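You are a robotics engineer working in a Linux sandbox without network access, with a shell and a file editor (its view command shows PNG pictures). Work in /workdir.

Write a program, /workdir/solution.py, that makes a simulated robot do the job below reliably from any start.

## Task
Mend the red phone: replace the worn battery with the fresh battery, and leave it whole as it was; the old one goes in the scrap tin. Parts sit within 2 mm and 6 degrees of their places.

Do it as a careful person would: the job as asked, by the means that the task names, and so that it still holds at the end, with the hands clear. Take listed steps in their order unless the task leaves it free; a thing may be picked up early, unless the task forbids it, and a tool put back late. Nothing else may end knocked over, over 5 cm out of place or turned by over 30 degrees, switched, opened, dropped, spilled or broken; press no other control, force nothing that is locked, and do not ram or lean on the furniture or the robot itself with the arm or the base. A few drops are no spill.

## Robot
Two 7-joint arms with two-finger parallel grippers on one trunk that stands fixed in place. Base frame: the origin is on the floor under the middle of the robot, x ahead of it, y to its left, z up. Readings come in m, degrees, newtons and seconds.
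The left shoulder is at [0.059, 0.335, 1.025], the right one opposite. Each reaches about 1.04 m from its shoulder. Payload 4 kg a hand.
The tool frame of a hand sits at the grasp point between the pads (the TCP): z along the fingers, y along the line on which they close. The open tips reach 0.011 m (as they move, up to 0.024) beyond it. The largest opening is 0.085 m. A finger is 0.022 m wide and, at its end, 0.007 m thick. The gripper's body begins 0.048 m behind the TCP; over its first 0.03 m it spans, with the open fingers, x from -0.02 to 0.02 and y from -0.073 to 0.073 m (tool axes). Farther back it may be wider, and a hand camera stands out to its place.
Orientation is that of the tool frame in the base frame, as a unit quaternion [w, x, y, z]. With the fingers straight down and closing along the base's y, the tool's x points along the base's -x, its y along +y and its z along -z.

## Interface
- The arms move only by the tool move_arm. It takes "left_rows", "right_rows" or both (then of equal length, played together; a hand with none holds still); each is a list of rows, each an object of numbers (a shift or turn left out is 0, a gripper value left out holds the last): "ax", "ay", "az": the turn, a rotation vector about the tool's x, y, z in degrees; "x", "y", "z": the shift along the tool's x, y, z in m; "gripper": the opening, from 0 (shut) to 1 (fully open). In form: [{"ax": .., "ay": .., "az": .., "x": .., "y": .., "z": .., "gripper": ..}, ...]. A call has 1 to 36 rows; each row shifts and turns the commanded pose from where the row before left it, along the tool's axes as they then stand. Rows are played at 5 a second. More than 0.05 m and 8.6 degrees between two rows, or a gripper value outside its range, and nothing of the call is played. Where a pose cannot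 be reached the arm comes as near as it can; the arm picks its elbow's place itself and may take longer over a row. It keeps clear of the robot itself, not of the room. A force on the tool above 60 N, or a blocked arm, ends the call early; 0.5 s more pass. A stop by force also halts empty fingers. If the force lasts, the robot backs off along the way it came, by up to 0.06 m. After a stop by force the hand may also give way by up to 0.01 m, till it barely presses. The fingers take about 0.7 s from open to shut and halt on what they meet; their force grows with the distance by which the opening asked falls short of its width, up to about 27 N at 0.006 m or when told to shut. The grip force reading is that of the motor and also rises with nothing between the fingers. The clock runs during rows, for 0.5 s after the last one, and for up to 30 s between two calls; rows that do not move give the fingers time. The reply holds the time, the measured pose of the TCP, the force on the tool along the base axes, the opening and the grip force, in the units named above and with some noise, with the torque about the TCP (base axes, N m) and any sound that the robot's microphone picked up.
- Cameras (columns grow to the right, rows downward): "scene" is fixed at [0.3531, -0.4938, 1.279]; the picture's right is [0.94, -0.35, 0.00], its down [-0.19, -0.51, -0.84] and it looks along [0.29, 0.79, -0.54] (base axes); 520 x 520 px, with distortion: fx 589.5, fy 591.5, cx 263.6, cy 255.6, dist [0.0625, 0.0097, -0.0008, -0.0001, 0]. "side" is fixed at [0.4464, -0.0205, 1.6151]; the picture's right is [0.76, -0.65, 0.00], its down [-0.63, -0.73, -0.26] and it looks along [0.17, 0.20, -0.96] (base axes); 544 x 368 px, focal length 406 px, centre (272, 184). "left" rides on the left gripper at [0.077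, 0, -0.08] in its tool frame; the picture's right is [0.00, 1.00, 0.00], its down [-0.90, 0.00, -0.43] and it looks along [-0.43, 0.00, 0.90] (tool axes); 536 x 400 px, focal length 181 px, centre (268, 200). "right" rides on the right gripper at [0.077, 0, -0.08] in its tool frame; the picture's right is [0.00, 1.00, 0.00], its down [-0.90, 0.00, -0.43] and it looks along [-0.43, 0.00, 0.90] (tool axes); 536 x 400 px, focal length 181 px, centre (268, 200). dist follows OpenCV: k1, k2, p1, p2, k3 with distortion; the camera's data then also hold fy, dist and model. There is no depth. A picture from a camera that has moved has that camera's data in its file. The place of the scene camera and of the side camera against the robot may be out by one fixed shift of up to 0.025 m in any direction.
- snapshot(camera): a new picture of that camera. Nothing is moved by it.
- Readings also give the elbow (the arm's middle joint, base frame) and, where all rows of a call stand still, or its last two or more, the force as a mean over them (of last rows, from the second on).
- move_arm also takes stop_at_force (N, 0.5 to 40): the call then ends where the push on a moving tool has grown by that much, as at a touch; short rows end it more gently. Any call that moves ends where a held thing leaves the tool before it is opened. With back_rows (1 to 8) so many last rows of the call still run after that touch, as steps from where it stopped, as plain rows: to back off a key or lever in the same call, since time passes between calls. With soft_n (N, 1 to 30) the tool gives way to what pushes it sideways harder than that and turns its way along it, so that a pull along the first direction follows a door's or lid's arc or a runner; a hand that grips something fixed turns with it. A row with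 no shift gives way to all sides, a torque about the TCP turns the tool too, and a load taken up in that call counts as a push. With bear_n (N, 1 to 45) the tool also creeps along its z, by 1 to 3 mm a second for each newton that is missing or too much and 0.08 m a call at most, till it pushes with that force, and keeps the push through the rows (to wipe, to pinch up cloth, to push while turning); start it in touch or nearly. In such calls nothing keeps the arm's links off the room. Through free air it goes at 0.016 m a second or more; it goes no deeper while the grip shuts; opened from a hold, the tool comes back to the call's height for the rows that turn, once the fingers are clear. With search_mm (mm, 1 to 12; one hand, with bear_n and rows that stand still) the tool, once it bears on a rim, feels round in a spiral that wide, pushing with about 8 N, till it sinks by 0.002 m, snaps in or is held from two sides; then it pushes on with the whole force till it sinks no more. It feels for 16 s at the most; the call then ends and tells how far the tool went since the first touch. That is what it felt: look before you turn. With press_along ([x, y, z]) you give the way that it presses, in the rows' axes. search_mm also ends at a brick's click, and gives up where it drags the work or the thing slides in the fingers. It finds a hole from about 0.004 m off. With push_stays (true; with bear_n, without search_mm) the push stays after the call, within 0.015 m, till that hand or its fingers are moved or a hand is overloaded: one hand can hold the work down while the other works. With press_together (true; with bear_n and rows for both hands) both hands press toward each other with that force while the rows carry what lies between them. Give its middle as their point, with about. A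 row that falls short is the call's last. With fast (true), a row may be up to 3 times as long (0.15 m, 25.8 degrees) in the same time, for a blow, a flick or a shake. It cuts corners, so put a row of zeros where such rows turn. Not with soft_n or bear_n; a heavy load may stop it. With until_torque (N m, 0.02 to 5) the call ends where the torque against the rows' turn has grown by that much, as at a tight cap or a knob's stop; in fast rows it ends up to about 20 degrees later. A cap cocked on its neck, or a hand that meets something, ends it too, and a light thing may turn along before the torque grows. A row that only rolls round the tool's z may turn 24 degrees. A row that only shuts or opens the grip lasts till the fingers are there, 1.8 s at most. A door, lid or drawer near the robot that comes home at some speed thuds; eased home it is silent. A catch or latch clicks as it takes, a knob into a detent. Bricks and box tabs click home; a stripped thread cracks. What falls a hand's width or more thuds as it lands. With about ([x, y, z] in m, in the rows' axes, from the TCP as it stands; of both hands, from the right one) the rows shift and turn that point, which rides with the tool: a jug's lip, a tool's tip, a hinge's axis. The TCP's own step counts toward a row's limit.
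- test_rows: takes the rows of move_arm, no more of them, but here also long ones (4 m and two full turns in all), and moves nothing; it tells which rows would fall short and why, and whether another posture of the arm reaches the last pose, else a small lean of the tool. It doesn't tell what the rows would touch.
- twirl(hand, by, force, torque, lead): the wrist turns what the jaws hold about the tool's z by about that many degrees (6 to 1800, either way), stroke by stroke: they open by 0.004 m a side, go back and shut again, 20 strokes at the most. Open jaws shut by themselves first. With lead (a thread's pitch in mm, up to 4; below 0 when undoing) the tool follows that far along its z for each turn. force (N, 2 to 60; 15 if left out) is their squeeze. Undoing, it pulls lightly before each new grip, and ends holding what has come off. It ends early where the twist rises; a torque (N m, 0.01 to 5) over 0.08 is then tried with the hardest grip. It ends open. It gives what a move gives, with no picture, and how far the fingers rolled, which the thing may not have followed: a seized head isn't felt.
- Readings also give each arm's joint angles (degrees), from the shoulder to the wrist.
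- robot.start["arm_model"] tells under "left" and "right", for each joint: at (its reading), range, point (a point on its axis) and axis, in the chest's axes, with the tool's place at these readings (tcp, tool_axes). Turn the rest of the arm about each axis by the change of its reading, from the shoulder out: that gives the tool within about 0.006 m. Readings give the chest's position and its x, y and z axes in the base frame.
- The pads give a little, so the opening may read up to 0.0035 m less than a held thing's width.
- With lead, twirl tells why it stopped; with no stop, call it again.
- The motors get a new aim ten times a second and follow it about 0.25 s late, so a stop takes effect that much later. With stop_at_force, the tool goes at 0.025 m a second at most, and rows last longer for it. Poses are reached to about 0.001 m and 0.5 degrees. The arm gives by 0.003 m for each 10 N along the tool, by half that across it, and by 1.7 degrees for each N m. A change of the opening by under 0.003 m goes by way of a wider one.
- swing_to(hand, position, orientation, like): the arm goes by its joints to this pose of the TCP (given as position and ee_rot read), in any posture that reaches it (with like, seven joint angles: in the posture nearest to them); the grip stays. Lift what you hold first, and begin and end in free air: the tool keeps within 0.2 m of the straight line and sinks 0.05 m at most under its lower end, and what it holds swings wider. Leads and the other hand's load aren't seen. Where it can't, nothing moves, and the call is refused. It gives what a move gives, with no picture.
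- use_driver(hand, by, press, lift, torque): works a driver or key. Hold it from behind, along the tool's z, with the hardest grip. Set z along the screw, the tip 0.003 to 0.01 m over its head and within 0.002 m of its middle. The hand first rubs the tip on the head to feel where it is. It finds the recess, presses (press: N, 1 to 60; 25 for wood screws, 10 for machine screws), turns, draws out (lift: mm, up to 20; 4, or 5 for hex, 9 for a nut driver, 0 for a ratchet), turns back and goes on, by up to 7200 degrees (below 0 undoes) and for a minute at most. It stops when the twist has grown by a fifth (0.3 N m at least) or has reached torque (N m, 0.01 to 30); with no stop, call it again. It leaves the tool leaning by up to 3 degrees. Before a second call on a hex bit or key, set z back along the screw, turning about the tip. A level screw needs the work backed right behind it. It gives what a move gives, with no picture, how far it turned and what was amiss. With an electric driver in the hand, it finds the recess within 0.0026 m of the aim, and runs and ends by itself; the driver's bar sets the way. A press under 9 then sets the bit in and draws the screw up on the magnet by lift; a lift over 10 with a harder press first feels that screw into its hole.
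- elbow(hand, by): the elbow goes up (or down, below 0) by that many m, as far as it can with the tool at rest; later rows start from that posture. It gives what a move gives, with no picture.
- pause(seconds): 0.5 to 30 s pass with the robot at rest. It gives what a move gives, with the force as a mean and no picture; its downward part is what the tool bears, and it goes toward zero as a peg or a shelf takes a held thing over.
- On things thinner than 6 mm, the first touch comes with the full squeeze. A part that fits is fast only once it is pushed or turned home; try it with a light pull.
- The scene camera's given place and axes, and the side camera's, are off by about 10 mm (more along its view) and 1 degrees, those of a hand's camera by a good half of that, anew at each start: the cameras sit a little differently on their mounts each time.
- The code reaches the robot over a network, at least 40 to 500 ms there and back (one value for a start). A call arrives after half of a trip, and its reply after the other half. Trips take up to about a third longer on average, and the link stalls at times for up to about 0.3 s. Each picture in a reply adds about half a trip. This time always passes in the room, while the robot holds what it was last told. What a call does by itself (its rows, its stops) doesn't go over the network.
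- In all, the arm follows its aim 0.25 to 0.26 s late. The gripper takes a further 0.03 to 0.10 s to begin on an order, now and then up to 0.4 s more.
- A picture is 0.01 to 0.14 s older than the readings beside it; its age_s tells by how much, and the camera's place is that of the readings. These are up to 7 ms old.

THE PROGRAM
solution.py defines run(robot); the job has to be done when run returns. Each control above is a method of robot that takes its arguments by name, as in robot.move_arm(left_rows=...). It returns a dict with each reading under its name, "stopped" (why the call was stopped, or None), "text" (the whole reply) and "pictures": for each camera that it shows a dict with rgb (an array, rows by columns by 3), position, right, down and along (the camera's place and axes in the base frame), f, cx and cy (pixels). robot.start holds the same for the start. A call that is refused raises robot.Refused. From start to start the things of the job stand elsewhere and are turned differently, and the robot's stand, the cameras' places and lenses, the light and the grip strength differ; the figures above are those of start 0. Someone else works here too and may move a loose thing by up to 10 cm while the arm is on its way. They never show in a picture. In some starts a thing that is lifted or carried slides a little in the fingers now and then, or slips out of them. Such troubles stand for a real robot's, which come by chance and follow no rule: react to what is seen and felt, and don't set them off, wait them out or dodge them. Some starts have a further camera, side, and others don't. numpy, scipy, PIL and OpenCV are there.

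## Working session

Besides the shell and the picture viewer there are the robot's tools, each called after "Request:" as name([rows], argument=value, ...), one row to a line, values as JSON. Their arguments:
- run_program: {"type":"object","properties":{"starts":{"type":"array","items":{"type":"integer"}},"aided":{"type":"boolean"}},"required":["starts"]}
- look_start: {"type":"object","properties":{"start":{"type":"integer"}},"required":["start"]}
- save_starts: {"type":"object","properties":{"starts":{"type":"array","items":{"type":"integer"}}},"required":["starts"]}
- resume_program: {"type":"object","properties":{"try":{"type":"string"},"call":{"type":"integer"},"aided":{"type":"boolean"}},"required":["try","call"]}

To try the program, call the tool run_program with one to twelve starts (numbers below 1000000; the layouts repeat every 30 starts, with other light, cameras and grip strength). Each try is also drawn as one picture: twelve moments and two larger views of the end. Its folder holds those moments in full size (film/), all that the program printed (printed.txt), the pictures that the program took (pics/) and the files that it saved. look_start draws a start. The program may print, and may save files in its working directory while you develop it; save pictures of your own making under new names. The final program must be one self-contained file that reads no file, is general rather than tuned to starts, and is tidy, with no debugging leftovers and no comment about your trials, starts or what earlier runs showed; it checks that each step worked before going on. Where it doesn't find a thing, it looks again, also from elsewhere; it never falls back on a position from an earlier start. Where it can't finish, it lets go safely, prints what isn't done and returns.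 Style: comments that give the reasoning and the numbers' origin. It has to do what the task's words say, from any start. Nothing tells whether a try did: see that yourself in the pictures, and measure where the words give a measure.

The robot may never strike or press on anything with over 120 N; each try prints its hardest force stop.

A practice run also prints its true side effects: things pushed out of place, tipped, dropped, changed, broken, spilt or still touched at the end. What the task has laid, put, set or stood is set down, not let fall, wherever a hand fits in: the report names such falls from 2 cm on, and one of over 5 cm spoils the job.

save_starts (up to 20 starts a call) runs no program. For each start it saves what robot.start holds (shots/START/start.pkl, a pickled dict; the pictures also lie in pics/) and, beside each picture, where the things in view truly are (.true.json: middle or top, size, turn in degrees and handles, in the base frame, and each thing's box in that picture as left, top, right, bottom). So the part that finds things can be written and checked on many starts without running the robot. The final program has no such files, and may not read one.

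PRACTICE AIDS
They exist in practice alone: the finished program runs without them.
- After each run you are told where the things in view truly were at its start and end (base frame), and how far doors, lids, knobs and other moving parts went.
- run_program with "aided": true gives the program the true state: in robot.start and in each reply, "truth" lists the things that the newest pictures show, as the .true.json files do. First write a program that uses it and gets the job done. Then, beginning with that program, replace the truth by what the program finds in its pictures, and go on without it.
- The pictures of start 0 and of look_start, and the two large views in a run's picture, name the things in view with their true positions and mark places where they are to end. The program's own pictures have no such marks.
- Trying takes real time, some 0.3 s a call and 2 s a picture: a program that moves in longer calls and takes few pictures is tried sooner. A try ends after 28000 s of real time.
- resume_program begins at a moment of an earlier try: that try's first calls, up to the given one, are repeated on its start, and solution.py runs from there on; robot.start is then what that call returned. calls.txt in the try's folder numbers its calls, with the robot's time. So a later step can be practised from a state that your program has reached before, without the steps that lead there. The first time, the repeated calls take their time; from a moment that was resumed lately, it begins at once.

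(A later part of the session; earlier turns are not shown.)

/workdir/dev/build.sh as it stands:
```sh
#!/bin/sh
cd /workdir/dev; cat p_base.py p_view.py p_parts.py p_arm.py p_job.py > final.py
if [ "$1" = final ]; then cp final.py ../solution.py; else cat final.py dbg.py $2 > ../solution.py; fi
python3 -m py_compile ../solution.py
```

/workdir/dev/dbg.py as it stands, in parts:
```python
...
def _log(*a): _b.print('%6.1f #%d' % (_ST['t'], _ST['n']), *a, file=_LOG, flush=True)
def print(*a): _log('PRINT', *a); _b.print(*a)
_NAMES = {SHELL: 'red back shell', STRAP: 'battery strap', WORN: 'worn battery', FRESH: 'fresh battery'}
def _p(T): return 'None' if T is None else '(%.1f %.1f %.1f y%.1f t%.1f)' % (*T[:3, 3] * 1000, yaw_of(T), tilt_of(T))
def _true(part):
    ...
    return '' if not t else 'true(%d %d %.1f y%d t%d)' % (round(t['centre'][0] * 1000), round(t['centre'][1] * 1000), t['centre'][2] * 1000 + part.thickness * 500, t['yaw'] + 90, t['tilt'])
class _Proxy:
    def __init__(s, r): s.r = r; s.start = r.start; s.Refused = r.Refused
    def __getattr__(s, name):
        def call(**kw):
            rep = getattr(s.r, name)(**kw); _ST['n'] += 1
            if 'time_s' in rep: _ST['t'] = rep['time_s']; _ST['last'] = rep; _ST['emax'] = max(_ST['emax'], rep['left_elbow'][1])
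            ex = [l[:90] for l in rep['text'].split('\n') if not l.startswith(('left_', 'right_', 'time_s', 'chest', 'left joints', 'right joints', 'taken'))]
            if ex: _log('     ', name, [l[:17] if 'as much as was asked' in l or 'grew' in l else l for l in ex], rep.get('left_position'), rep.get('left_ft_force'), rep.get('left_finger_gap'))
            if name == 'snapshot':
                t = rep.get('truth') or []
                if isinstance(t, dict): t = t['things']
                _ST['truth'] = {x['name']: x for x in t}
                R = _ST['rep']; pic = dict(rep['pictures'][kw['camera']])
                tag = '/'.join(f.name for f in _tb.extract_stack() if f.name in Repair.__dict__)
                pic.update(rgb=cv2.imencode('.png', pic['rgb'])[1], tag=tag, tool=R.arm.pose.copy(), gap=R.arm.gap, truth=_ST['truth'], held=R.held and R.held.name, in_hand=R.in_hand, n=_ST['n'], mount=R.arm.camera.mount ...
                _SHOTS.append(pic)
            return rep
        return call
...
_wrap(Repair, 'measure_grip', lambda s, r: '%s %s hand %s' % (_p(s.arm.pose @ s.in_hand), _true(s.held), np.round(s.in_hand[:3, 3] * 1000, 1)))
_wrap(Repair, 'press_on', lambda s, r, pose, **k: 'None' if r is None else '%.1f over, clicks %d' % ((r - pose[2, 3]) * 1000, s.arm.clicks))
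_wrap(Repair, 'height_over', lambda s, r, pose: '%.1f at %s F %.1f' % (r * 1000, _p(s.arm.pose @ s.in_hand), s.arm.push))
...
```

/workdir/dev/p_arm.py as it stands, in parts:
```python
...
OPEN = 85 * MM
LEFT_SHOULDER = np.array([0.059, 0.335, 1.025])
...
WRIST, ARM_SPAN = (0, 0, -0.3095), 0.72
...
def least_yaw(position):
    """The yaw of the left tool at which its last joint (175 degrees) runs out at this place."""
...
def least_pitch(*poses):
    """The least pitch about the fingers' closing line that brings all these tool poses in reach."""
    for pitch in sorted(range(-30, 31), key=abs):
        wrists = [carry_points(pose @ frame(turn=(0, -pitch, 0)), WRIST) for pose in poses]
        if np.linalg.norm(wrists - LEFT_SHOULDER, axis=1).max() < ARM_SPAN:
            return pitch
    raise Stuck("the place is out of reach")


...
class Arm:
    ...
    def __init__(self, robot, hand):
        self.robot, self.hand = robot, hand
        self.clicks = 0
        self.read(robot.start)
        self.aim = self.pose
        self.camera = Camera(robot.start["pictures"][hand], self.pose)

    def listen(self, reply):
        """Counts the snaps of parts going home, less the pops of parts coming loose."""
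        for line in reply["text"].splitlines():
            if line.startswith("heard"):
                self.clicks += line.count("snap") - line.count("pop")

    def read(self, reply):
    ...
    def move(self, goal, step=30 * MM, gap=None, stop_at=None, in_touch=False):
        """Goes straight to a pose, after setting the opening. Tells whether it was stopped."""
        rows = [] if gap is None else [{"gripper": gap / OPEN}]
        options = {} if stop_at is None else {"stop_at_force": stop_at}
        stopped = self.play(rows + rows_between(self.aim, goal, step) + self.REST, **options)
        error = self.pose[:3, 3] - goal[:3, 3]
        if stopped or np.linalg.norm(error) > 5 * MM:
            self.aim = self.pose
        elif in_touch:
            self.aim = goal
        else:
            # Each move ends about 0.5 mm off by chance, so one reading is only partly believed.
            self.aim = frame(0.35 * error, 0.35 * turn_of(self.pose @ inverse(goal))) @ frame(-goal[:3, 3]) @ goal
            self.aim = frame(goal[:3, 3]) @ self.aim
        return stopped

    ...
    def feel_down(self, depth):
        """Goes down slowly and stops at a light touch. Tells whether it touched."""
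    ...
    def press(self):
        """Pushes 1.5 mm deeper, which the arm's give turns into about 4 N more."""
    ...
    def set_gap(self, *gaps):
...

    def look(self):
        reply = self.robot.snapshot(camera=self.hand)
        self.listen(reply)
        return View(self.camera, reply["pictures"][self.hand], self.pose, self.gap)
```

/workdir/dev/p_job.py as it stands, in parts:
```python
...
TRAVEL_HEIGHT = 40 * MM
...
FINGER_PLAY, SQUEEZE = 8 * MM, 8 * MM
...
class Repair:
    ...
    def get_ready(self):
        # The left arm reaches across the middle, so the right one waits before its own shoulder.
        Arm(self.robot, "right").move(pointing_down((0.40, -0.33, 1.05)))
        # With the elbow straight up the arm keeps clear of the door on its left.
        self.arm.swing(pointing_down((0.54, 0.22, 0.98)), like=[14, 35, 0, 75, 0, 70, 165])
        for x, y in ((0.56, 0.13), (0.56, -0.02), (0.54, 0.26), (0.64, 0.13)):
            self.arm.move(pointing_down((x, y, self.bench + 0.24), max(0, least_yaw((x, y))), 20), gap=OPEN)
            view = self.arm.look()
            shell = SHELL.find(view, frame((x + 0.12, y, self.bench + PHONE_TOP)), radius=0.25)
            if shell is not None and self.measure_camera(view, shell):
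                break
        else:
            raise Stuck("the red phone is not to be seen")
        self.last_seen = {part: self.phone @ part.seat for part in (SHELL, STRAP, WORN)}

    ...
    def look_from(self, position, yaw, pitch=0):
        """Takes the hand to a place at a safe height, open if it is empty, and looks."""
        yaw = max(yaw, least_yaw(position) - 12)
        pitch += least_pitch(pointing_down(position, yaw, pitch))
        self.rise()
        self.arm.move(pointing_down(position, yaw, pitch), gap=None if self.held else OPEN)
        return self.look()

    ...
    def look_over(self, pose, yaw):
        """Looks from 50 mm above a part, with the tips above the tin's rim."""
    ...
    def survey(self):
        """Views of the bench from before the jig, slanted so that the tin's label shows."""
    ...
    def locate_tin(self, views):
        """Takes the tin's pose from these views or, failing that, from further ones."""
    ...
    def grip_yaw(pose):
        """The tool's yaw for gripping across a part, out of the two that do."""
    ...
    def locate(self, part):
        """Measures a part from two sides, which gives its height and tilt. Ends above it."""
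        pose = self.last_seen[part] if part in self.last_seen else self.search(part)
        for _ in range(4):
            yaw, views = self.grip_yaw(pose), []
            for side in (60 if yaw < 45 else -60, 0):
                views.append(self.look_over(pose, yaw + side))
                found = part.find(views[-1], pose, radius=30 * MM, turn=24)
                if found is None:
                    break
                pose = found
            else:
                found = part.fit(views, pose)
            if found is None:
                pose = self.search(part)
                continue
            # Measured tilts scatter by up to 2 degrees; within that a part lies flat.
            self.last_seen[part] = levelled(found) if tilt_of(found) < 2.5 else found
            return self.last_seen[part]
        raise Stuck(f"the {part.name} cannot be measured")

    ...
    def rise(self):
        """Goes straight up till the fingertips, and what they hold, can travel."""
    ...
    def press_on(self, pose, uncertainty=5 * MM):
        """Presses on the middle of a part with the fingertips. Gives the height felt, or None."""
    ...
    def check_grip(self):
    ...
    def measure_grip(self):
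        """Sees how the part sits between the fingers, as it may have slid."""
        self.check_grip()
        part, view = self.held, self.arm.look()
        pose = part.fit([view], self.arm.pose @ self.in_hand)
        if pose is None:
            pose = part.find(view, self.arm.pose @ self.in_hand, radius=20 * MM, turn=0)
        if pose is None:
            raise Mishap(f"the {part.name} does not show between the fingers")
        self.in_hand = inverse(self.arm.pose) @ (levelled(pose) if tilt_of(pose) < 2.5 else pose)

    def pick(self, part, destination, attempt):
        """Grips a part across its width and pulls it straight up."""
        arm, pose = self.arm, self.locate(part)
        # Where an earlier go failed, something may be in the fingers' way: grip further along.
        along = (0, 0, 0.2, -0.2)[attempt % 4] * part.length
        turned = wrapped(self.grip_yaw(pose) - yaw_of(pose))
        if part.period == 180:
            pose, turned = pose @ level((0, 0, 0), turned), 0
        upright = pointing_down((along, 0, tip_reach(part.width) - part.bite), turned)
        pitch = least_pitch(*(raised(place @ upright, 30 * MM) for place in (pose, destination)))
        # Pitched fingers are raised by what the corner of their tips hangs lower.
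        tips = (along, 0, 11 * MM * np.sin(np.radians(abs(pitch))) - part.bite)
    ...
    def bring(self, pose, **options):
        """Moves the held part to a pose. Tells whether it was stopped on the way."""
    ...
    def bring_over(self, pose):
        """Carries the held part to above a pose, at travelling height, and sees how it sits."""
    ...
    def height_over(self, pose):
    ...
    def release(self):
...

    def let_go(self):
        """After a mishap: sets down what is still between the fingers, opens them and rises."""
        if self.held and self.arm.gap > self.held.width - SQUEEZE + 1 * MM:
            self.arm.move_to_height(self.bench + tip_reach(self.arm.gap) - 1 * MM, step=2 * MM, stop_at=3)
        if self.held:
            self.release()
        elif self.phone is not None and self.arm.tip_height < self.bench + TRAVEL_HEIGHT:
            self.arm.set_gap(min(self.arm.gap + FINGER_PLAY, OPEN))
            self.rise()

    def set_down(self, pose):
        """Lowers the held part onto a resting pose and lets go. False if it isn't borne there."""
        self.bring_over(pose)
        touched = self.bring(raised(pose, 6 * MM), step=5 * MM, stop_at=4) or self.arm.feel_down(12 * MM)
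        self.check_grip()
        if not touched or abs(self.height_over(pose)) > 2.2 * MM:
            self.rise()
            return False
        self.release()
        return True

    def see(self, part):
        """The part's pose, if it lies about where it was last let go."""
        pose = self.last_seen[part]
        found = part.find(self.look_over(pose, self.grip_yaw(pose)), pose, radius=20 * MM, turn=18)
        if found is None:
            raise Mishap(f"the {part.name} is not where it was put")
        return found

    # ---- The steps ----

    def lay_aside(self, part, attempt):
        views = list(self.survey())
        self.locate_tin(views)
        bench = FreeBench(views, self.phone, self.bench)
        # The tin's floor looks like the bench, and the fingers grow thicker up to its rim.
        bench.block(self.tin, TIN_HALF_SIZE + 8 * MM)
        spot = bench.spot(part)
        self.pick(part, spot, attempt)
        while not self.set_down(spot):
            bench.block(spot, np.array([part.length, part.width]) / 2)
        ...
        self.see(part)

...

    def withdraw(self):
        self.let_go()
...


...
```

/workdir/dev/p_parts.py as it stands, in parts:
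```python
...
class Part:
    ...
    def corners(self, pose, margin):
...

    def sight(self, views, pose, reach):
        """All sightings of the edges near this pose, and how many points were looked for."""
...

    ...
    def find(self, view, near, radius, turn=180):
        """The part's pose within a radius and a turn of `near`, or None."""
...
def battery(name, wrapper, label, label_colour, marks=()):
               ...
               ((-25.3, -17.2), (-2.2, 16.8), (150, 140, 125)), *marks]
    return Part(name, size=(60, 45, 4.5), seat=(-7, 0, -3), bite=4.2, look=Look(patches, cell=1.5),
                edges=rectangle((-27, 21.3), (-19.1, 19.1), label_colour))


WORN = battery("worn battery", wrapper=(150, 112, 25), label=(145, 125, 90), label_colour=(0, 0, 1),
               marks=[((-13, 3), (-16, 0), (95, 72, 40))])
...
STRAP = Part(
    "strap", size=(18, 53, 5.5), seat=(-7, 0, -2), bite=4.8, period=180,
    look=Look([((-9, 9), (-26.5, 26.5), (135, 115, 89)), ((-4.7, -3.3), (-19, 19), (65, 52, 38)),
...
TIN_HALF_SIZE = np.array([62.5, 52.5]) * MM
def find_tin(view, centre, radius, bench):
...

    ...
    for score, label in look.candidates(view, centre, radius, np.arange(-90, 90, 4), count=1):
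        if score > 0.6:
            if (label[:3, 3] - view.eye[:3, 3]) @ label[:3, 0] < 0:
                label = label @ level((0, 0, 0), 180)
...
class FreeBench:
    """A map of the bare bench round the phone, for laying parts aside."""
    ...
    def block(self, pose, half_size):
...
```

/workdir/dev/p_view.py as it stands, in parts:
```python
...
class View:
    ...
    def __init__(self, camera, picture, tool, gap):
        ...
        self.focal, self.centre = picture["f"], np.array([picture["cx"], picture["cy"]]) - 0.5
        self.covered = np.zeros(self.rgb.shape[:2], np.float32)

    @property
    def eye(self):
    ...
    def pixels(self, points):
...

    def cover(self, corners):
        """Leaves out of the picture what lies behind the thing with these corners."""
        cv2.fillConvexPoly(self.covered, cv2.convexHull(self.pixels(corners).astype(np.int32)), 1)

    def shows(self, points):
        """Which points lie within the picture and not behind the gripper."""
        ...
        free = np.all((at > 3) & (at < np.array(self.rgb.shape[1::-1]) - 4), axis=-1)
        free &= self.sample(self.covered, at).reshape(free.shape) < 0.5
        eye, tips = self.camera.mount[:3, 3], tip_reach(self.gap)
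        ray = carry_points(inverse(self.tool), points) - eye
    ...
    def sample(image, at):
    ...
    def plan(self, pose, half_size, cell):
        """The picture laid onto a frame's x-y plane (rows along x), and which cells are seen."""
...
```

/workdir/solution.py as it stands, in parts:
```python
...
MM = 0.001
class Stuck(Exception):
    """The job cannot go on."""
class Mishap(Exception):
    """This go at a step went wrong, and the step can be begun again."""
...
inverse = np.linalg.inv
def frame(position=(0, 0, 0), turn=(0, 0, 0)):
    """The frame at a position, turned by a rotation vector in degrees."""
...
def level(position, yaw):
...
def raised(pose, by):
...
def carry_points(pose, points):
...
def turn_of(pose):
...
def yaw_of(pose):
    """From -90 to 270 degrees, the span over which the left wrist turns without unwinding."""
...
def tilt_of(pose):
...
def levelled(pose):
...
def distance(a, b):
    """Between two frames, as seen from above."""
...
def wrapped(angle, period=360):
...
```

View /tmp/a.png

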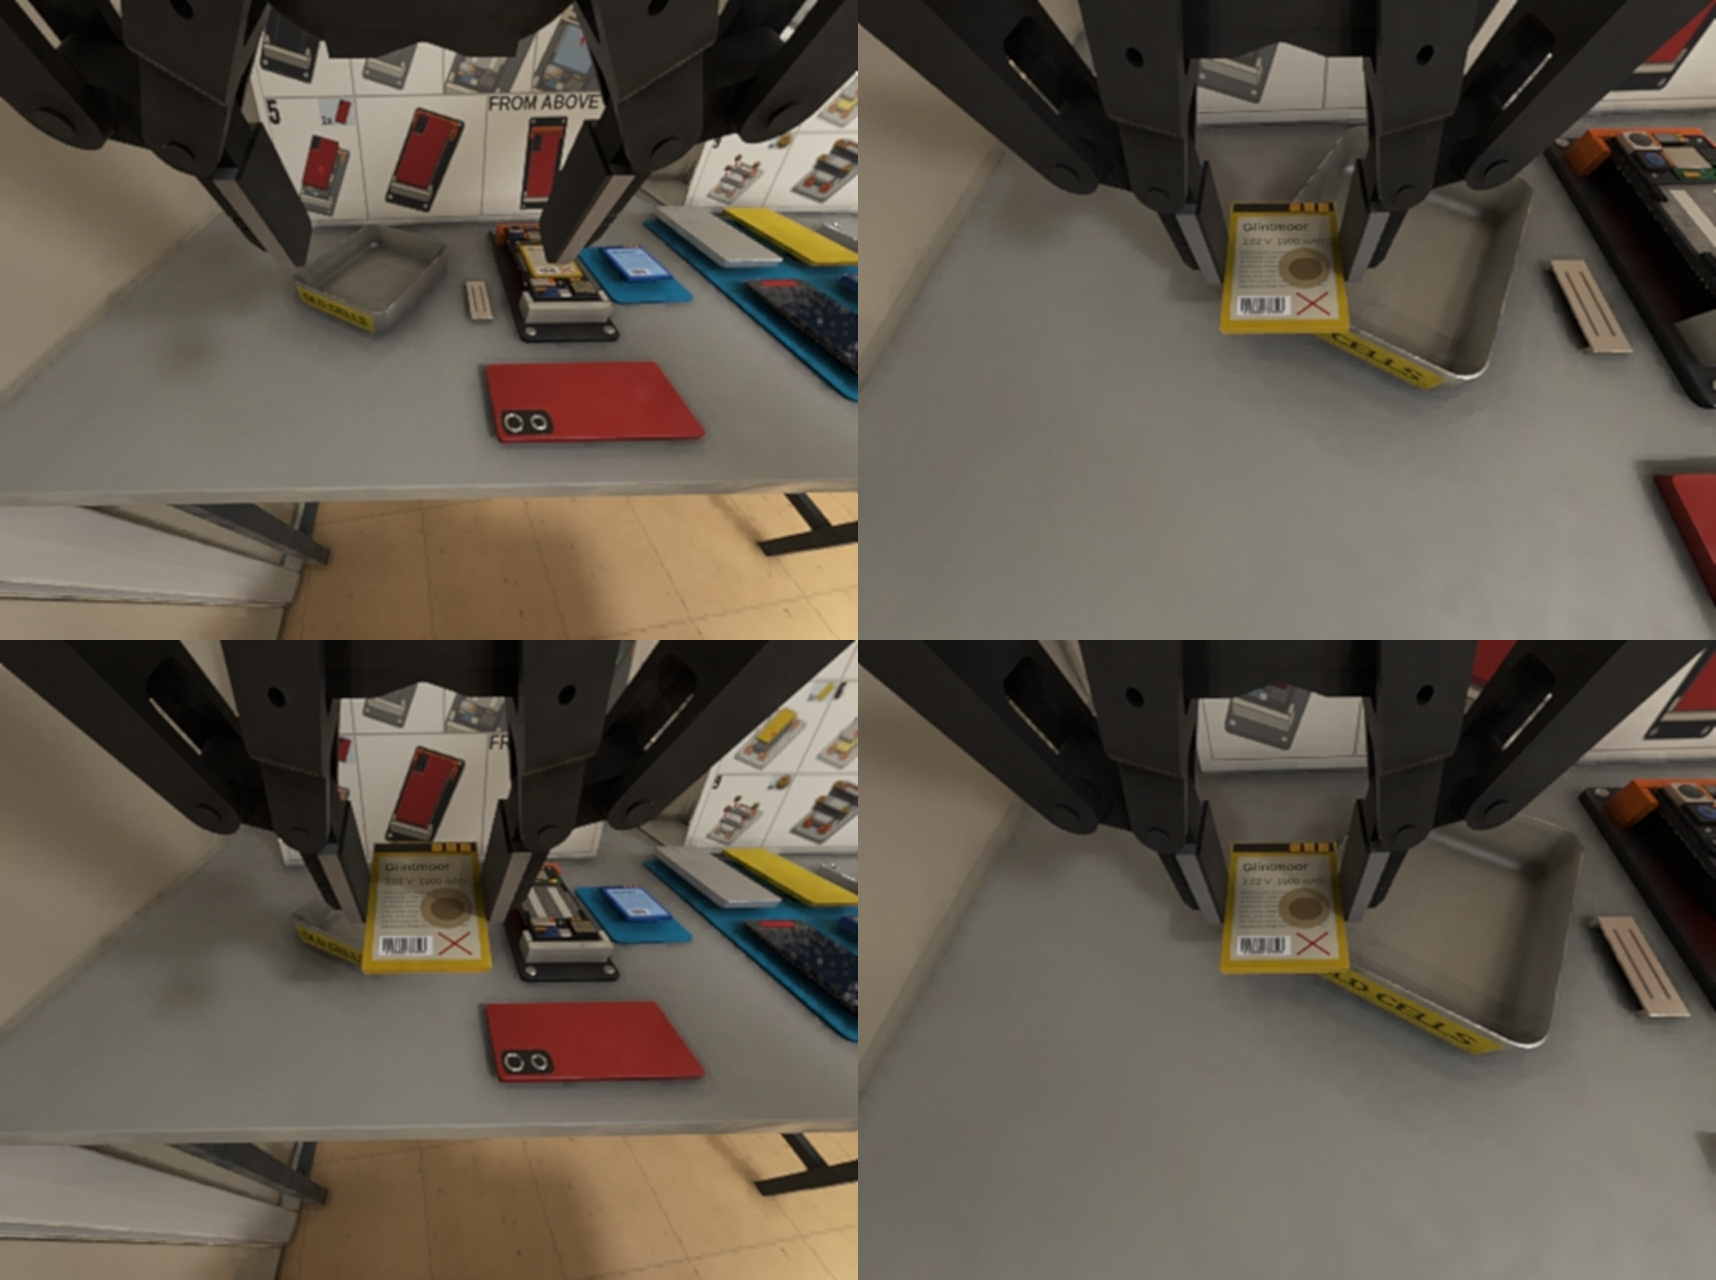

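```bash
cd /workdir; cut -c1-150 runs/017_start13/log.txt | awk '/put_on fresh/{exit} 1' | grep -v measure_grip | head -60; for s in 2 5 6 7 8 9 10 13; do grep -h -E "press_on|measure_camera|end;" runs/017_start$s/log.txt | cut -c12-90 | tr '\n' '|'; echo; done
```

```text
  39.8 #11       move_arm ['stopped in row 19'] [0.677, 0.0991, 0.7949] [0.5, -0.5, 0.5] 0.0198
  43.7 #13 press_on -0.5 over, clicks 0
  57.3 #23 measure_camera True (677.9 100.0 770.5 y-0.1 t0.0) bench 0.7395 mount [-5.7  7.9 -1.9] true(678 100 771.8 y0 t0)
  57.3 #23 == lay_aside back shell (0,) elbow max 0.3044
  65.7 #27 locate_tin (633.5 271.2 743.5 y-10.0 t0.0) {'top': [0.633, 0.271, 0.744], 'yaw': -100.0}
  65.7 #27 spot (531.9 100.2 747.0 y89.9 t0.0)
  74.1 #31 locate (677.8 100.2 770.5 y-0.0 t0.0)true(678 100 771.8 y0 t0)
  86.8 #38 set_gap 58.2 at (678.0 100.0 784.5 y-0.2 t0.2) tips 765.1 F [-0.4, 0.5, 1.8]
  89.1 #39       move_arm ['heard: pop'] [0.6779, 0.1002, 0.794] [0.1, 0.3, -0.3] 0.0582
  93.1 #42       move_arm ['stopped in row 10 (left hand): the held thing left the tool; the commanded pose is now the'] [0.579, 0.1, 0.8015] [0.5, -0
  93.1 #42 PRINT To take off the back shell: the back shell slipped from the fingers.
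  94.7 #43 set_gap 66.8 at (579.2 100.4 801.7 y60.5 t0.1) tips 784.4 F [0.7, -0.7, -0.5]
  94.7 #43 == lay_aside back shell (1,) elbow max 0.3044
 101.3 #47 locate_tin (633.5 271.2 743.5 y-10.0 t0.0) {'top': [0.633, 0.271, 0.744], 'yaw': -100.0}
 101.3 #47 spot (518.1 208.2 747.0 y89.9 t0.0)
 108.5 #51 locate (571.1 117.4 757.9 y68.0 t23.6)true(573 117 758.8 y68 t24)
 135.1 #67 set_gap 58.2 at (566.4 119.4 772.1 y68.0 t23.7) tips 752.7 F [1.0, 0.0, -0.5]
 146.8 #74       move_arm ['stopped in row 7 '] [0.5179, 0.2083, 0.763] [0.4, 0.9, 1.5] 0.0582
 146.8 #74 height_over 0.1 at (518.3 207.7 747.1 y89.9 t0.1) F 1.5
 148.3 #75 set_gap 66.4 at (517.9 208.3 763.0 y90.0 t0.9) tips 745.6 F [-0.5, 0.3, -0.4]
 152.5 #78 see (517.7 207.5 747.0 y89.7 t0.2)true(518 208 747.8 y90 t0)
 152.5 #78 == lay_aside strap (0,) elbow max 0.3044
 159.7 #82 locate_tin (633.5 271.2 743.5 y-10.0 t0.0) {'top': [0.633, 0.271, 0.744], 'yaw': -100.0}
 159.7 #82 spot (678.0 170.0 745.0 y89.9 t0.0)
 168.1 #86 locate (670.9 99.7 769.2 y0.2 t0.0)true(671 100 769.8 y0 t0)
 177.8 #91 set_gap 52.9 at (671.1 99.8 785.6 y0.1 t0.2) tips 765.1 F [0.0, 0.1, -0.4]
 180.2 #92       move_arm ['heard: pop'] [0.6714, 0.0998, 0.795] [-0.7, -0.3, -0.3] 0.0529
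 191.5 #99       move_arm ['stopped in row 8 '] [0.678, 0.1699, 0.7638] [-1.1, 0.3, 0.3] 0.0529
 191.5 #99 height_over -0.3 at (677.8 170.2 744.7 y90.0 t0.0) F 0.3
 193.1 #100 set_gap 60.7 at (678.0 170.0 763.8 y89.8 t0.5) tips 744.9 F [-0.7, 0.4, -0.8]
 196.8 #103 see (679.0 168.9 746.3 y89.8 t0.8)true(679 169 745.8 y90 t0)
 196.8 #103 == scrap worn battery (0,) elbow max 0.3044
 201.2 #105 locate_tin (633.5 271.2 743.5 y-10.0 t0.0) {'top': [0.633, 0.271, 0.744], 'yaw': -100.0}
 209.2 #109 locate (671.4 100.0 767.7 y0.2 t0.0)true(671 100 768.2 y0 t0)
 218.7 #114 set_gap 45.5 at (670.8 100.2 786.0 y0.5 t0.0) tips 764.1 F [-0.2, -0.3, 0.1]
 221.0 #115       move_arm ['heard: pop'] [0.671, 0.0998, 0.7962] [-0.5, -0.2, -0.4] 0.0455
 228.0 #122 locate_tin (630.6 266.9 743.5 y-14.0 t0.0) {'top': [0.633, 0.271, 0.744], 'yaw': -100.0}
 234.5 #127 locate_tin (630.6 266.9 743.5 y-14.0 t0.0) {'top': [0.633, 0.271, 0.744], 'yaw': -100.0}
 240.3 #131       move_arm ['stopped in row 7 (left hand): the held thing left the tool; the commanded pose is now the '] [0.5206, 0.2234, 0.8773] [0.
 240.3 #132 PRINT To put the worn battery in the scrap tin: the worn battery slipped from the fingers.
 242.0 #133 set_gap 53.1 at (521.5 224.1 876.9 y-0.1 t19.2) tips 856.4 F [0.7, -0.1, 0.0]
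 242.0 #133 == scrap worn battery (1,) elbow max 0.3784
 244.0 #135 locate_tin (633.5 271.2 743.5 y-10.0 t0.0) {'top': [0.633, 0.271, 0.744], 'yaw': -100.0}
 252.1 #139 search (534.1 213.7 751.1 y11.2 t1.8)true(534 214 752.2 y11 t0)
 260.4 #143 locate (534.1 214.1 750.7 y11.4 t0.0)true(534 214 752.2 y11 t0)
 266.9 #147 locate (533.9 213.9 750.8 y11.5 t0.0)true(534 214 752.2 y11 t0)
 277.2 #152 set_gap 45.2 at (533.9 213.9 769.3 y11.6 t0.4) tips 747.4 F [-0.1, -0.5, 3.3]
 286.9 #160 locate_tin (630.6 266.9 743.5 y-14.0 t0.0) {'top': [0.633, 0.271, 0.744], 'yaw': -100.0}
 293.3 #165 locate_tin (630.6 266.9 743.5 y-14.0 t0.0) {'top': [0.633, 0.271, 0.744], 'yaw': -100.0}
 300.1 #170 locate_tin (630.6 266.9 743.5 y-14.0 t0.0) {'top': [0.633, 0.271, 0.744], 'yaw': -100.0}
 300.1 #170 PRINT To put the worn battery in the scrap tin: the floor of the tin was not felt.
 309.7 #171       move_arm ['stopped in row 34 (left hand): the held thing left the tool; the commanded pose is now the'] [0.5174, 0.2203, 0.8149] [-0
 311.3 #172 set_gap 53.2 at (517.4 220.3 814.9 y0.1 t20.0) tips 794.4 F [0.8, 0.2, 0.4]
 311.3 #172 == scrap worn battery (2,) elbow max 0.3803
 313.7 #174 locate_tin (633.5 271.2 743.5 y-10.0 t0.0) {'top': [0.633, 0.271, 0.744], 'yaw': -100.0}
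 322.0 #178 search (526.3 230.0 750.1 y3.7 t2.2)true(526 230 752.2 y4 t1)
 330.7 #182 locate (525.9 229.8 750.9 y3.8 t0.0)true(526 230 752.2 y4 t1)
 337.2 #186 locate (525.9 229.9 751.1 y3.7 t0.0)true(526 230 752.2 y4 t1)
 346.2 #191 set_gap 45.6 at (537.9 231.3 769.5 y3.8 t0.0) tips 747.7 F [0.3, 0.9, -0.6]
 375.0 #209 locate_tin (633.5 269.2 743.5 y-10.0 t0.0) {'top': [0.633, 0.271, 0.744], 'yaw': -100.0}
press_on -0.3 over, clicks 0|measure_camera True (678.1 99.9 770.7 y0.1 t0.0) bench 0.7397 mount [ -3.8   2.| press_on 0.4 over, clicks 0| press_on 0.2 over, clicks 1| press_on 0.6 over, clicks 1| press_on -0.0 over, clicks 1| end; elbow max 0.3339 cpu 18|
press_on -0.4 over, clicks 0|measure_camera True (678.2 149.9 770.6 y-0.1 t0.0) bench 0.7396 mount [ 2.6  2.| press_on 0.2 over, clicks 1| press_on 0.5 over, clicks 1| press_on -0.2 over, clicks 1| end; elbow max 0.4788 cpu 27|
press_on -0.5 over, clicks 0|measure_camera True (678.3 100.0 770.5 y-0.2 t0.0) bench 0.7395 mount [  5.6  -| press_on 0.1 over, clicks 1| press_on 0.6 over, clicks 1| press_on 0.7 over, clicks 1| press_on 0.7 over, clicks 1| press_on 0.0 over, clicks 1| end; elbow max 0.3478 cpu 21|
press_on -0.7 over, clicks 0|measure_camera True (678.2 200.0 770.3 y0.2 t0.0) bench 0.7393 mount [  2.4  -0| press_on 0.7 over, clicks 0| press_on 0.6 over, clicks 1| press_on 0.9 over, clicks 1| press_on 0.8 over, clicks 1| press_on 0.7 over, clicks 1| press_on 0.1 over, clicks 1| end; elbow max 0.393 cpu 21|
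press_on -0.4 over, clicks 0|measure_camera True (678.2 99.9 770.6 y-0.1 t0.0) bench 0.7396 mount [ 1.  -1.3| press_on 0.3 over, clicks 1| press_on 0.2 over, clicks 1| press_on -0.2 over, clicks 1| end; elbow max 0.3047 cpu 18|
press_on -0.3 over, clicks 0|measure_camera True (728.2 149.9 770.7 y0.1 t0.0) bench 0.7397 mount [3.7 0.7 2| press_on 0.4 over, clicks 1| press_on 0.5 over, clicks 1| press_on -0.2 over, clicks 1| end; elbow max 0.3679 cpu 18|
press_on -0.5 over, clicks 0|measure_camera True (678.0 100.0 770.5 y0.0 t0.0) bench 0.7395 mount [-0.6  4.3| press_on 0.6 over, clicks 1| press_on 0.7 over, clicks 1| press_on 0.2 over, clicks 1| end; elbow max 0.4387 cpu 41|
press_on -0.5 over, clicks 0|measure_camera True (677.9 100.0 770.5 y-0.1 t0.0) bench 0.7395 mount [-5.7  7.| press_on 0.7 over, clicks 1| press_on 0.7 over, clicks 1| press_on 0.2 over, clicks 1| end; elbow max 0.3803 cpu 57|
```

```bash
cd /workdir/dev; python3 - <<'E'
import re
def sub(f,a,b,n=1):
    s=open(f).read(); assert s.count(a)>=1,(f,a); open(f,'w').write(s.replace(a,b) if n==0 else s.replace(a,b,n))
# arm
sub('p_arm.py','''    for pitch in sorted(range(-30, 31), key=abs):
        wrists = [carry_points(pose @ frame(turn=(0, -pitch, 0)), WRIST) for pose in poses]
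        if np.linalg.norm(wrists - LEFT_SHOULDER, axis=1).max() < ARM_SPAN:
            return pitch
    raise Stuck("the place is out of reach")
''','''    def stretch(pitch):
        wrists = [carry_points(pose @ frame(turn=(0, -pitch, 0)), WRIST) for pose in poses]
        return max(ARM_SPAN, *np.linalg.norm(wrists - LEFT_SHOULDER, axis=1))

    return min(sorted(range(-30, 31), key=abs), key=stretch)
''')
sub('p_arm.py','''        self.clicks = 0
''','''        self.latched = False
''')
sub('p_arm.py','''        """Counts the snaps of parts going home, less the pops of parts coming loose."""
        for line in reply["text"].splitlines():
            if line.startswith("heard"):
                self.clicks += line.count("snap") - line.count("pop")
''','''        """A part snaps as it goes home and pops as it comes loose; the last of these sounds tells."""
        for line in reply["text"].splitlines():
            if line.startswith("heard") and ("snap" in line or "pop" in line):
                self.latched = line.rfind("snap") > line.rfind("pop")
''')
sub('p_arm.py','''            self.aim = frame(0.35 * error, 0.35 * turn_of(self.pose @ inverse(goal))) @ frame(-goal[:3, 3]) @ goal
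            self.aim = frame(goal[:3, 3]) @ self.aim
''','''            error = inverse(goal) @ self.pose
            self.aim = goal @ frame(0.35 * error[:3, 3], 0.35 * turn_of(error))
''')
sub('p_arm.py','''        error = self.pose[:3, 3] - goal[:3, 3]
        if stopped or np.linalg.norm(error) > 5 * MM:
''','''        error = inverse(goal) @ self.pose
        if stopped or np.linalg.norm(error[:3, 3]) > 5 * MM:
''')
sub('p_arm.py','''            error = inverse(goal) @ self.pose
            self.aim = goal @''','''            self.aim = goal @''')
# parts
sub('p_parts.py','seat=(-7, 0, -3)','seat=(-7, 0, -2.7)')
sub('p_parts.py','seat=(-7, 0, -2),','seat=(-7, 0, -1.4),')
sub('p_parts.py','''    def sight(self''','''    def settled(self, pose):
        """A measured pose, made level where its tilt is within the scatter (2 degrees, or 2 mm)."""
        flat = tilt_of(pose) < 2.5 or np.ptp(self.corners(pose, 0)[::2, 2]) < 2 * MM
        return levelled(pose) if flat else pose

    def sight(self''')
sub('p_parts.py','''        if score > 0.6:
''','''        # A label that is partly hidden would match in the wrong place.
        if score > 0.6 and view.plan(label, (half_depth * MM, 46 * MM), look.cell)[1].mean() > 0.95:
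''')
# job
sub('p_job.py','''            # Measured tilts scatter by up to 2 degrees; within that a part lies flat.
            self.last_seen[part] = levelled(found) if tilt_of(found) < 2.5 else found
            return self.last_seen[part]
''','''            # In its seat, a part's height is better known than it can be seen.
            seat = self.phone @ part.seat
            if np.linalg.norm(found[:3, 3] - seat[:3, 3]) < 2 * MM:
                found = level((*found[:2, 3], seat[2, 3]), yaw_of(found))
            self.last_seen[part] = part.settled(found)
            return self.last_seen[part]
''')
sub('p_job.py','(levelled(pose) if tilt_of(pose) < 2.5 else pose)','part.settled(pose)')
sub('p_job.py','''    def look(self):
        """A view of the bench, without what a held part hides."""
        view = self.arm.look()
        if self.held:
            self.check_grip()
            view.cover(self.held.corners(self.arm.pose @ self.in_hand, 4 * MM))
        return view

''','')
sub('p_job.py','''        """Takes the hand to a place at a safe height, open if it is empty, and looks."""''','''        """Takes the open hand to a place at a safe height, and looks."""''')
sub('p_job.py','''gap=None if self.held else OPEN)
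        return self.look()''','''gap=OPEN)
        return self.arm.look()''')
sub('p_view.py','''        self.covered = np.zeros(self.rgb.shape[:2], np.float32)
''','')
sub('p_view.py','''    def cover(self, corners):
        """Leaves out of the picture what lies behind the thing with these corners."""
        cv2.fillConvexPoly(self.covered, cv2.convexHull(self.pixels(corners).astype(np.int32)), 1)

''','')
sub('p_view.py','''        free &= self.sample(self.covered, at).reshape(free.shape) < 0.5
''','')
s=open('p_job.py').read()
a=s.index('    def let_go(self):'); b=s.index('    def set_down(self')
s=s[:a]+'''    def let_go(self):
        """After a mishap: puts back what is still between the fingers, opens them and rises."""
        if self.held and self.arm.gap > self.held.width - 3 * MM:
            origin = self.last_seen[self.held] @ inverse(self.in_hand)
            if distance(origin, self.arm.pose) > 5 * MM:
                self.rise()
                self.arm.move(raised(origin, self.arm.aim[2, 3] - origin[2, 3]))
            self.arm.move(raised(origin, -5 * MM), step=2 * MM, stop_at=3)
        if self.held:
            self.release()
        elif self.arm.tip_height < self.bench + TRAVEL_HEIGHT:
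            self.arm.set_gap(min(self.arm.gap + FINGER_PLAY, OPEN))
            self.rise()

'''+s[b:]
a=s.index('    def set_down(self'); b=s.index('    def see(self')
s=s[:a]+'''    def set_down(self, pose):
        """Lowers the held part onto a resting pose, and lets go once it is borne at that height."""
        self.bring_over(pose)
        touched = self.bring(raised(pose, 6 * MM), step=5 * MM, stop_at=4) or self.arm.feel_down(12 * MM)
        self.check_grip()
        if not touched or abs(self.height_over(pose)) > 2.2 * MM:
            raise Mishap(f"the place for the {self.held.name} does not feel as it looked")
        self.release()

'''+s[b:]
a=s.index('    def lay_aside(self'); b=s.index('    def withdraw(self')
s=s[:a]+'''    def on_bench(self, part, pose):
        return tilt_of(pose) < 1 and abs(pose[2, 3] - part.thickness - self.bench) < 2 * MM

    def in_tin(self, pose):
        inside = np.abs(WORN.corners(inverse(self.tin) @ pose, 0)[:, :2]) < TIN_HALF_SIZE + 3 * MM
        return inside.all() and pose[2, 3] < self.bench + 20 * MM

    def lay_aside(self, part, attempt):
        views = list(self.survey())
        self.locate_tin(views)
        pose = self.locate(part)
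        if self.on_bench(part, pose):
            return
        bench = FreeBench(views, self.phone, self.bench)
        # The tin's floor looks like the bench, and the fingers grow thicker up to its rim.
        bench.block(self.tin, TIN_HALF_SIZE + 8 * MM)
        spot = bench.spot(part)
        self.pick(part, pose, spot, attempt)
        self.set_down(spot)
        self.see(part)

    def scrap(self, part, attempt):
        self.locate_tin(self.survey())
        pose = self.locate(part)
        if self.in_tin(pose):
            return
        # In the middle of the tin, the battery and the fingers fit at any turn.
        middle = self.tin[:3, 3] + (0, 0, part.thickness)
        place = level(middle, max(yaw_of(self.phone), least_yaw(middle)))
        self.pick(part, pose, place, attempt)
        self.set_down(place)
        pose = self.see(part)
        # The tin is loose, and may have been moved meanwhile.
        self.locate_tin(self.survey())
        if not self.in_tin(pose):
            raise Mishap(f"the {part.name} is not in the tin")

    def put_on(self, part, attempt):
        arm, seat = self.arm, self.phone @ part.seat
        self.pick(part, self.locate(part), seat, attempt)
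        self.bring_over(seat)
        arm.latched = False
        # A seat takes a part from about 1 mm off. After two misses, try a little to each side.
        for nudge in ((0, 0), (0, 0), (0.7, 0), (-0.7, 0), (0, 0.6), (0, -0.6)):
            target = seat @ frame((*np.array(nudge) * MM, 0))
            self.bring(raised(target, 9 * MM), step=5 * MM)
            self.measure_grip()
            self.bring(raised(target, 9 * MM))
            self.bring(raised(target, -3 * MM), step=1.5 * MM, stop_at=3)
            if not arm.latched:
                arm.press()
                self.check_grip()
            # So near its seat without a snap, it is the fingertips that bear: press it home after.
            if arm.latched or self.height_over(seat) < 1 * MM:
                break
        self.release()
        # Opening the fingers can pop a part loose again, so it is always pressed home.
        height = self.press_on(seat)
        pose = self.see(part)
        if height is None or abs(height - seat[2, 3]) > 1 * MM or not arm.latched:
            raise Mishap(f"the {part.name} did not snap home")
        if distance(pose, seat) > 2 * MM or abs(wrapped(yaw_of(pose) - yaw_of(seat), part.period)) > 3:
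            raise Mishap(f"the {part.name} sits askew")

'''+s[b:]
open('p_job.py','w').write(s)
sub('p_job.py','''    def pick(self, part, destination, attempt):
        """Grips a part across its width and pulls it straight up."""
        arm, pose = self.arm, self.locate(part)
''','''    def pick(self, part, pose, destination, attempt):
        """Grips a part across its width and pulls it straight up."""
        arm = self.arm
''')
sub('p_job.py','''        found = part.find(self.look_over(pose, self.grip_yaw(pose)), pose, radius=20 * MM, turn=18)
        if found is None:
            raise Mishap(f"the {part.name} is not where it was put")
        return found
''','''        view = self.look_over(pose, self.grip_yaw(pose))
        found = part.find(view, pose, radius=20 * MM, turn=18)
        if found is None:
            raise Mishap(f"the {part.name} is not where it was put")
        # One view tells the distance poorly: slide along the line of sight to the height felt.
        ray = found[:3, 3] - view.eye[:3, 3]
        return frame(ray * (pose[2, 3] - found[2, 3]) / ray[2]) @ found
''')
sub('dbg.py',"'%.1f over, clicks %d' % ((r - pose[2, 3]) * 1000, s.arm.clicks)","'%.1f over, latched %d' % ((r - pose[2, 3]) * 1000, s.arm.latched)")
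sub('dbg.py',"def print(*a): _log('PRINT', *a); _b.print(*a)","def print(*a):\n    _log('PRINT', *a)\n    if not a[0].startswith('To '): _b.print(*a)")
sub('dbg.py',"_ST['emax'] = max(_ST['emax'], rep['left_elbow'][1])","_ST['emax'] = max(_ST['emax'], rep['left_elbow'][1])\n            if _ST['n'] <= 3: _log('elbow', rep['left_elbow'] if 'left_elbow' in rep else '')")
sub('dbg.py',"            rep = getattr(s.r, name)(**kw); _ST['n'] += 1\n","            rep = _hook(s.r, name, kw); _ST['n'] += 1\n")
sub('dbg.py',"class _Proxy:","def _hook(r, name, kw): return getattr(r, name)(**kw)\nclass _Proxy:")
E
cat > drop.py <<'E'
# drops the held part at random moments, to practise recovery
import random as _random
_P_DROP = 0.012  # per 3 mm of way
TRIES = 12
def _hook(r, name, kw):
    R = _ST['rep']
    if 'rng' not in _ST: _ST['rng'] = _random.Random(int(abs(r.start['left_position'][0] * 1e7 + r.start['left_ft_force'][0] * 1e3 + r.start['left_ft_force'][1] * 1e2)) + _SEED)
    if name == 'move_arm' and R is not None and R.held and R.arm.gap > R.held.width - 0.003 and 'left_rows' in kw and not any('gripper' in x for x in kw['left_rows']):
        rows = [dict(x) for x in kw['left_rows']]
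        for k, x in enumerate(rows):
            way = np.linalg.norm([x.get(a, 0) for a in 'xyz'])
            if _ST['rng'].random() < _P_DROP * (np.hypot(x.get('x', 0), x.get('y', 0)) + 0.3 * abs(x.get('z', 0))) / 0.003:
                rows = rows[:k + 2]; rows[k]['gripper'] = (R.held.width + 0.010) / OPEN
                rep = r.move_arm(**{**kw, 'left_rows': rows})
                rep2 = r.move_arm(left_rows=[{'x': 0.0}] * 2)
                rep3 = r.move_arm(left_rows=[{'gripper': (R.held.width - 0.008) / OPEN}, {'x': 0.0}])
                t = r.snapshot(camera='scene').get('truth') or []
                t = t['things'] if isinstance(t, dict) else t
                _log('DROP', R.held.name, 'at', rep3['left_position'], [(x['centre'], x['yaw'], x['tilt']) for x in t if x['name'] == _NAMES[R.held]])
                rep3['stopped'] = 'dropped'; rep3['text'] += '\n' + '\n'.join(l for l in (rep['text'] + '\n' + rep2['text']).split('\n') if l.startswith('heard'))
                return rep3
    return getattr(r, name)(**kw)
_SEED = 1
E
./build.sh dev drop.py; tail -5 ../solution.py
```

```text
                _log('DROP', R.held.name, 'at', rep3['left_position'], [(x['centre'], x['yaw'], x['tilt']) for x in t if x['name'] == _NAMES[R.held]])
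                rep3['stopped'] = 'dropped'; rep3['text'] += '\n' + '\n'.join(l for l in (rep['text'] + '\n' + rep2['text']).split('\n') if l.startswith('heard'))
                return rep3
    return getattr(r, name)(**kw)
_SEED = 1
```

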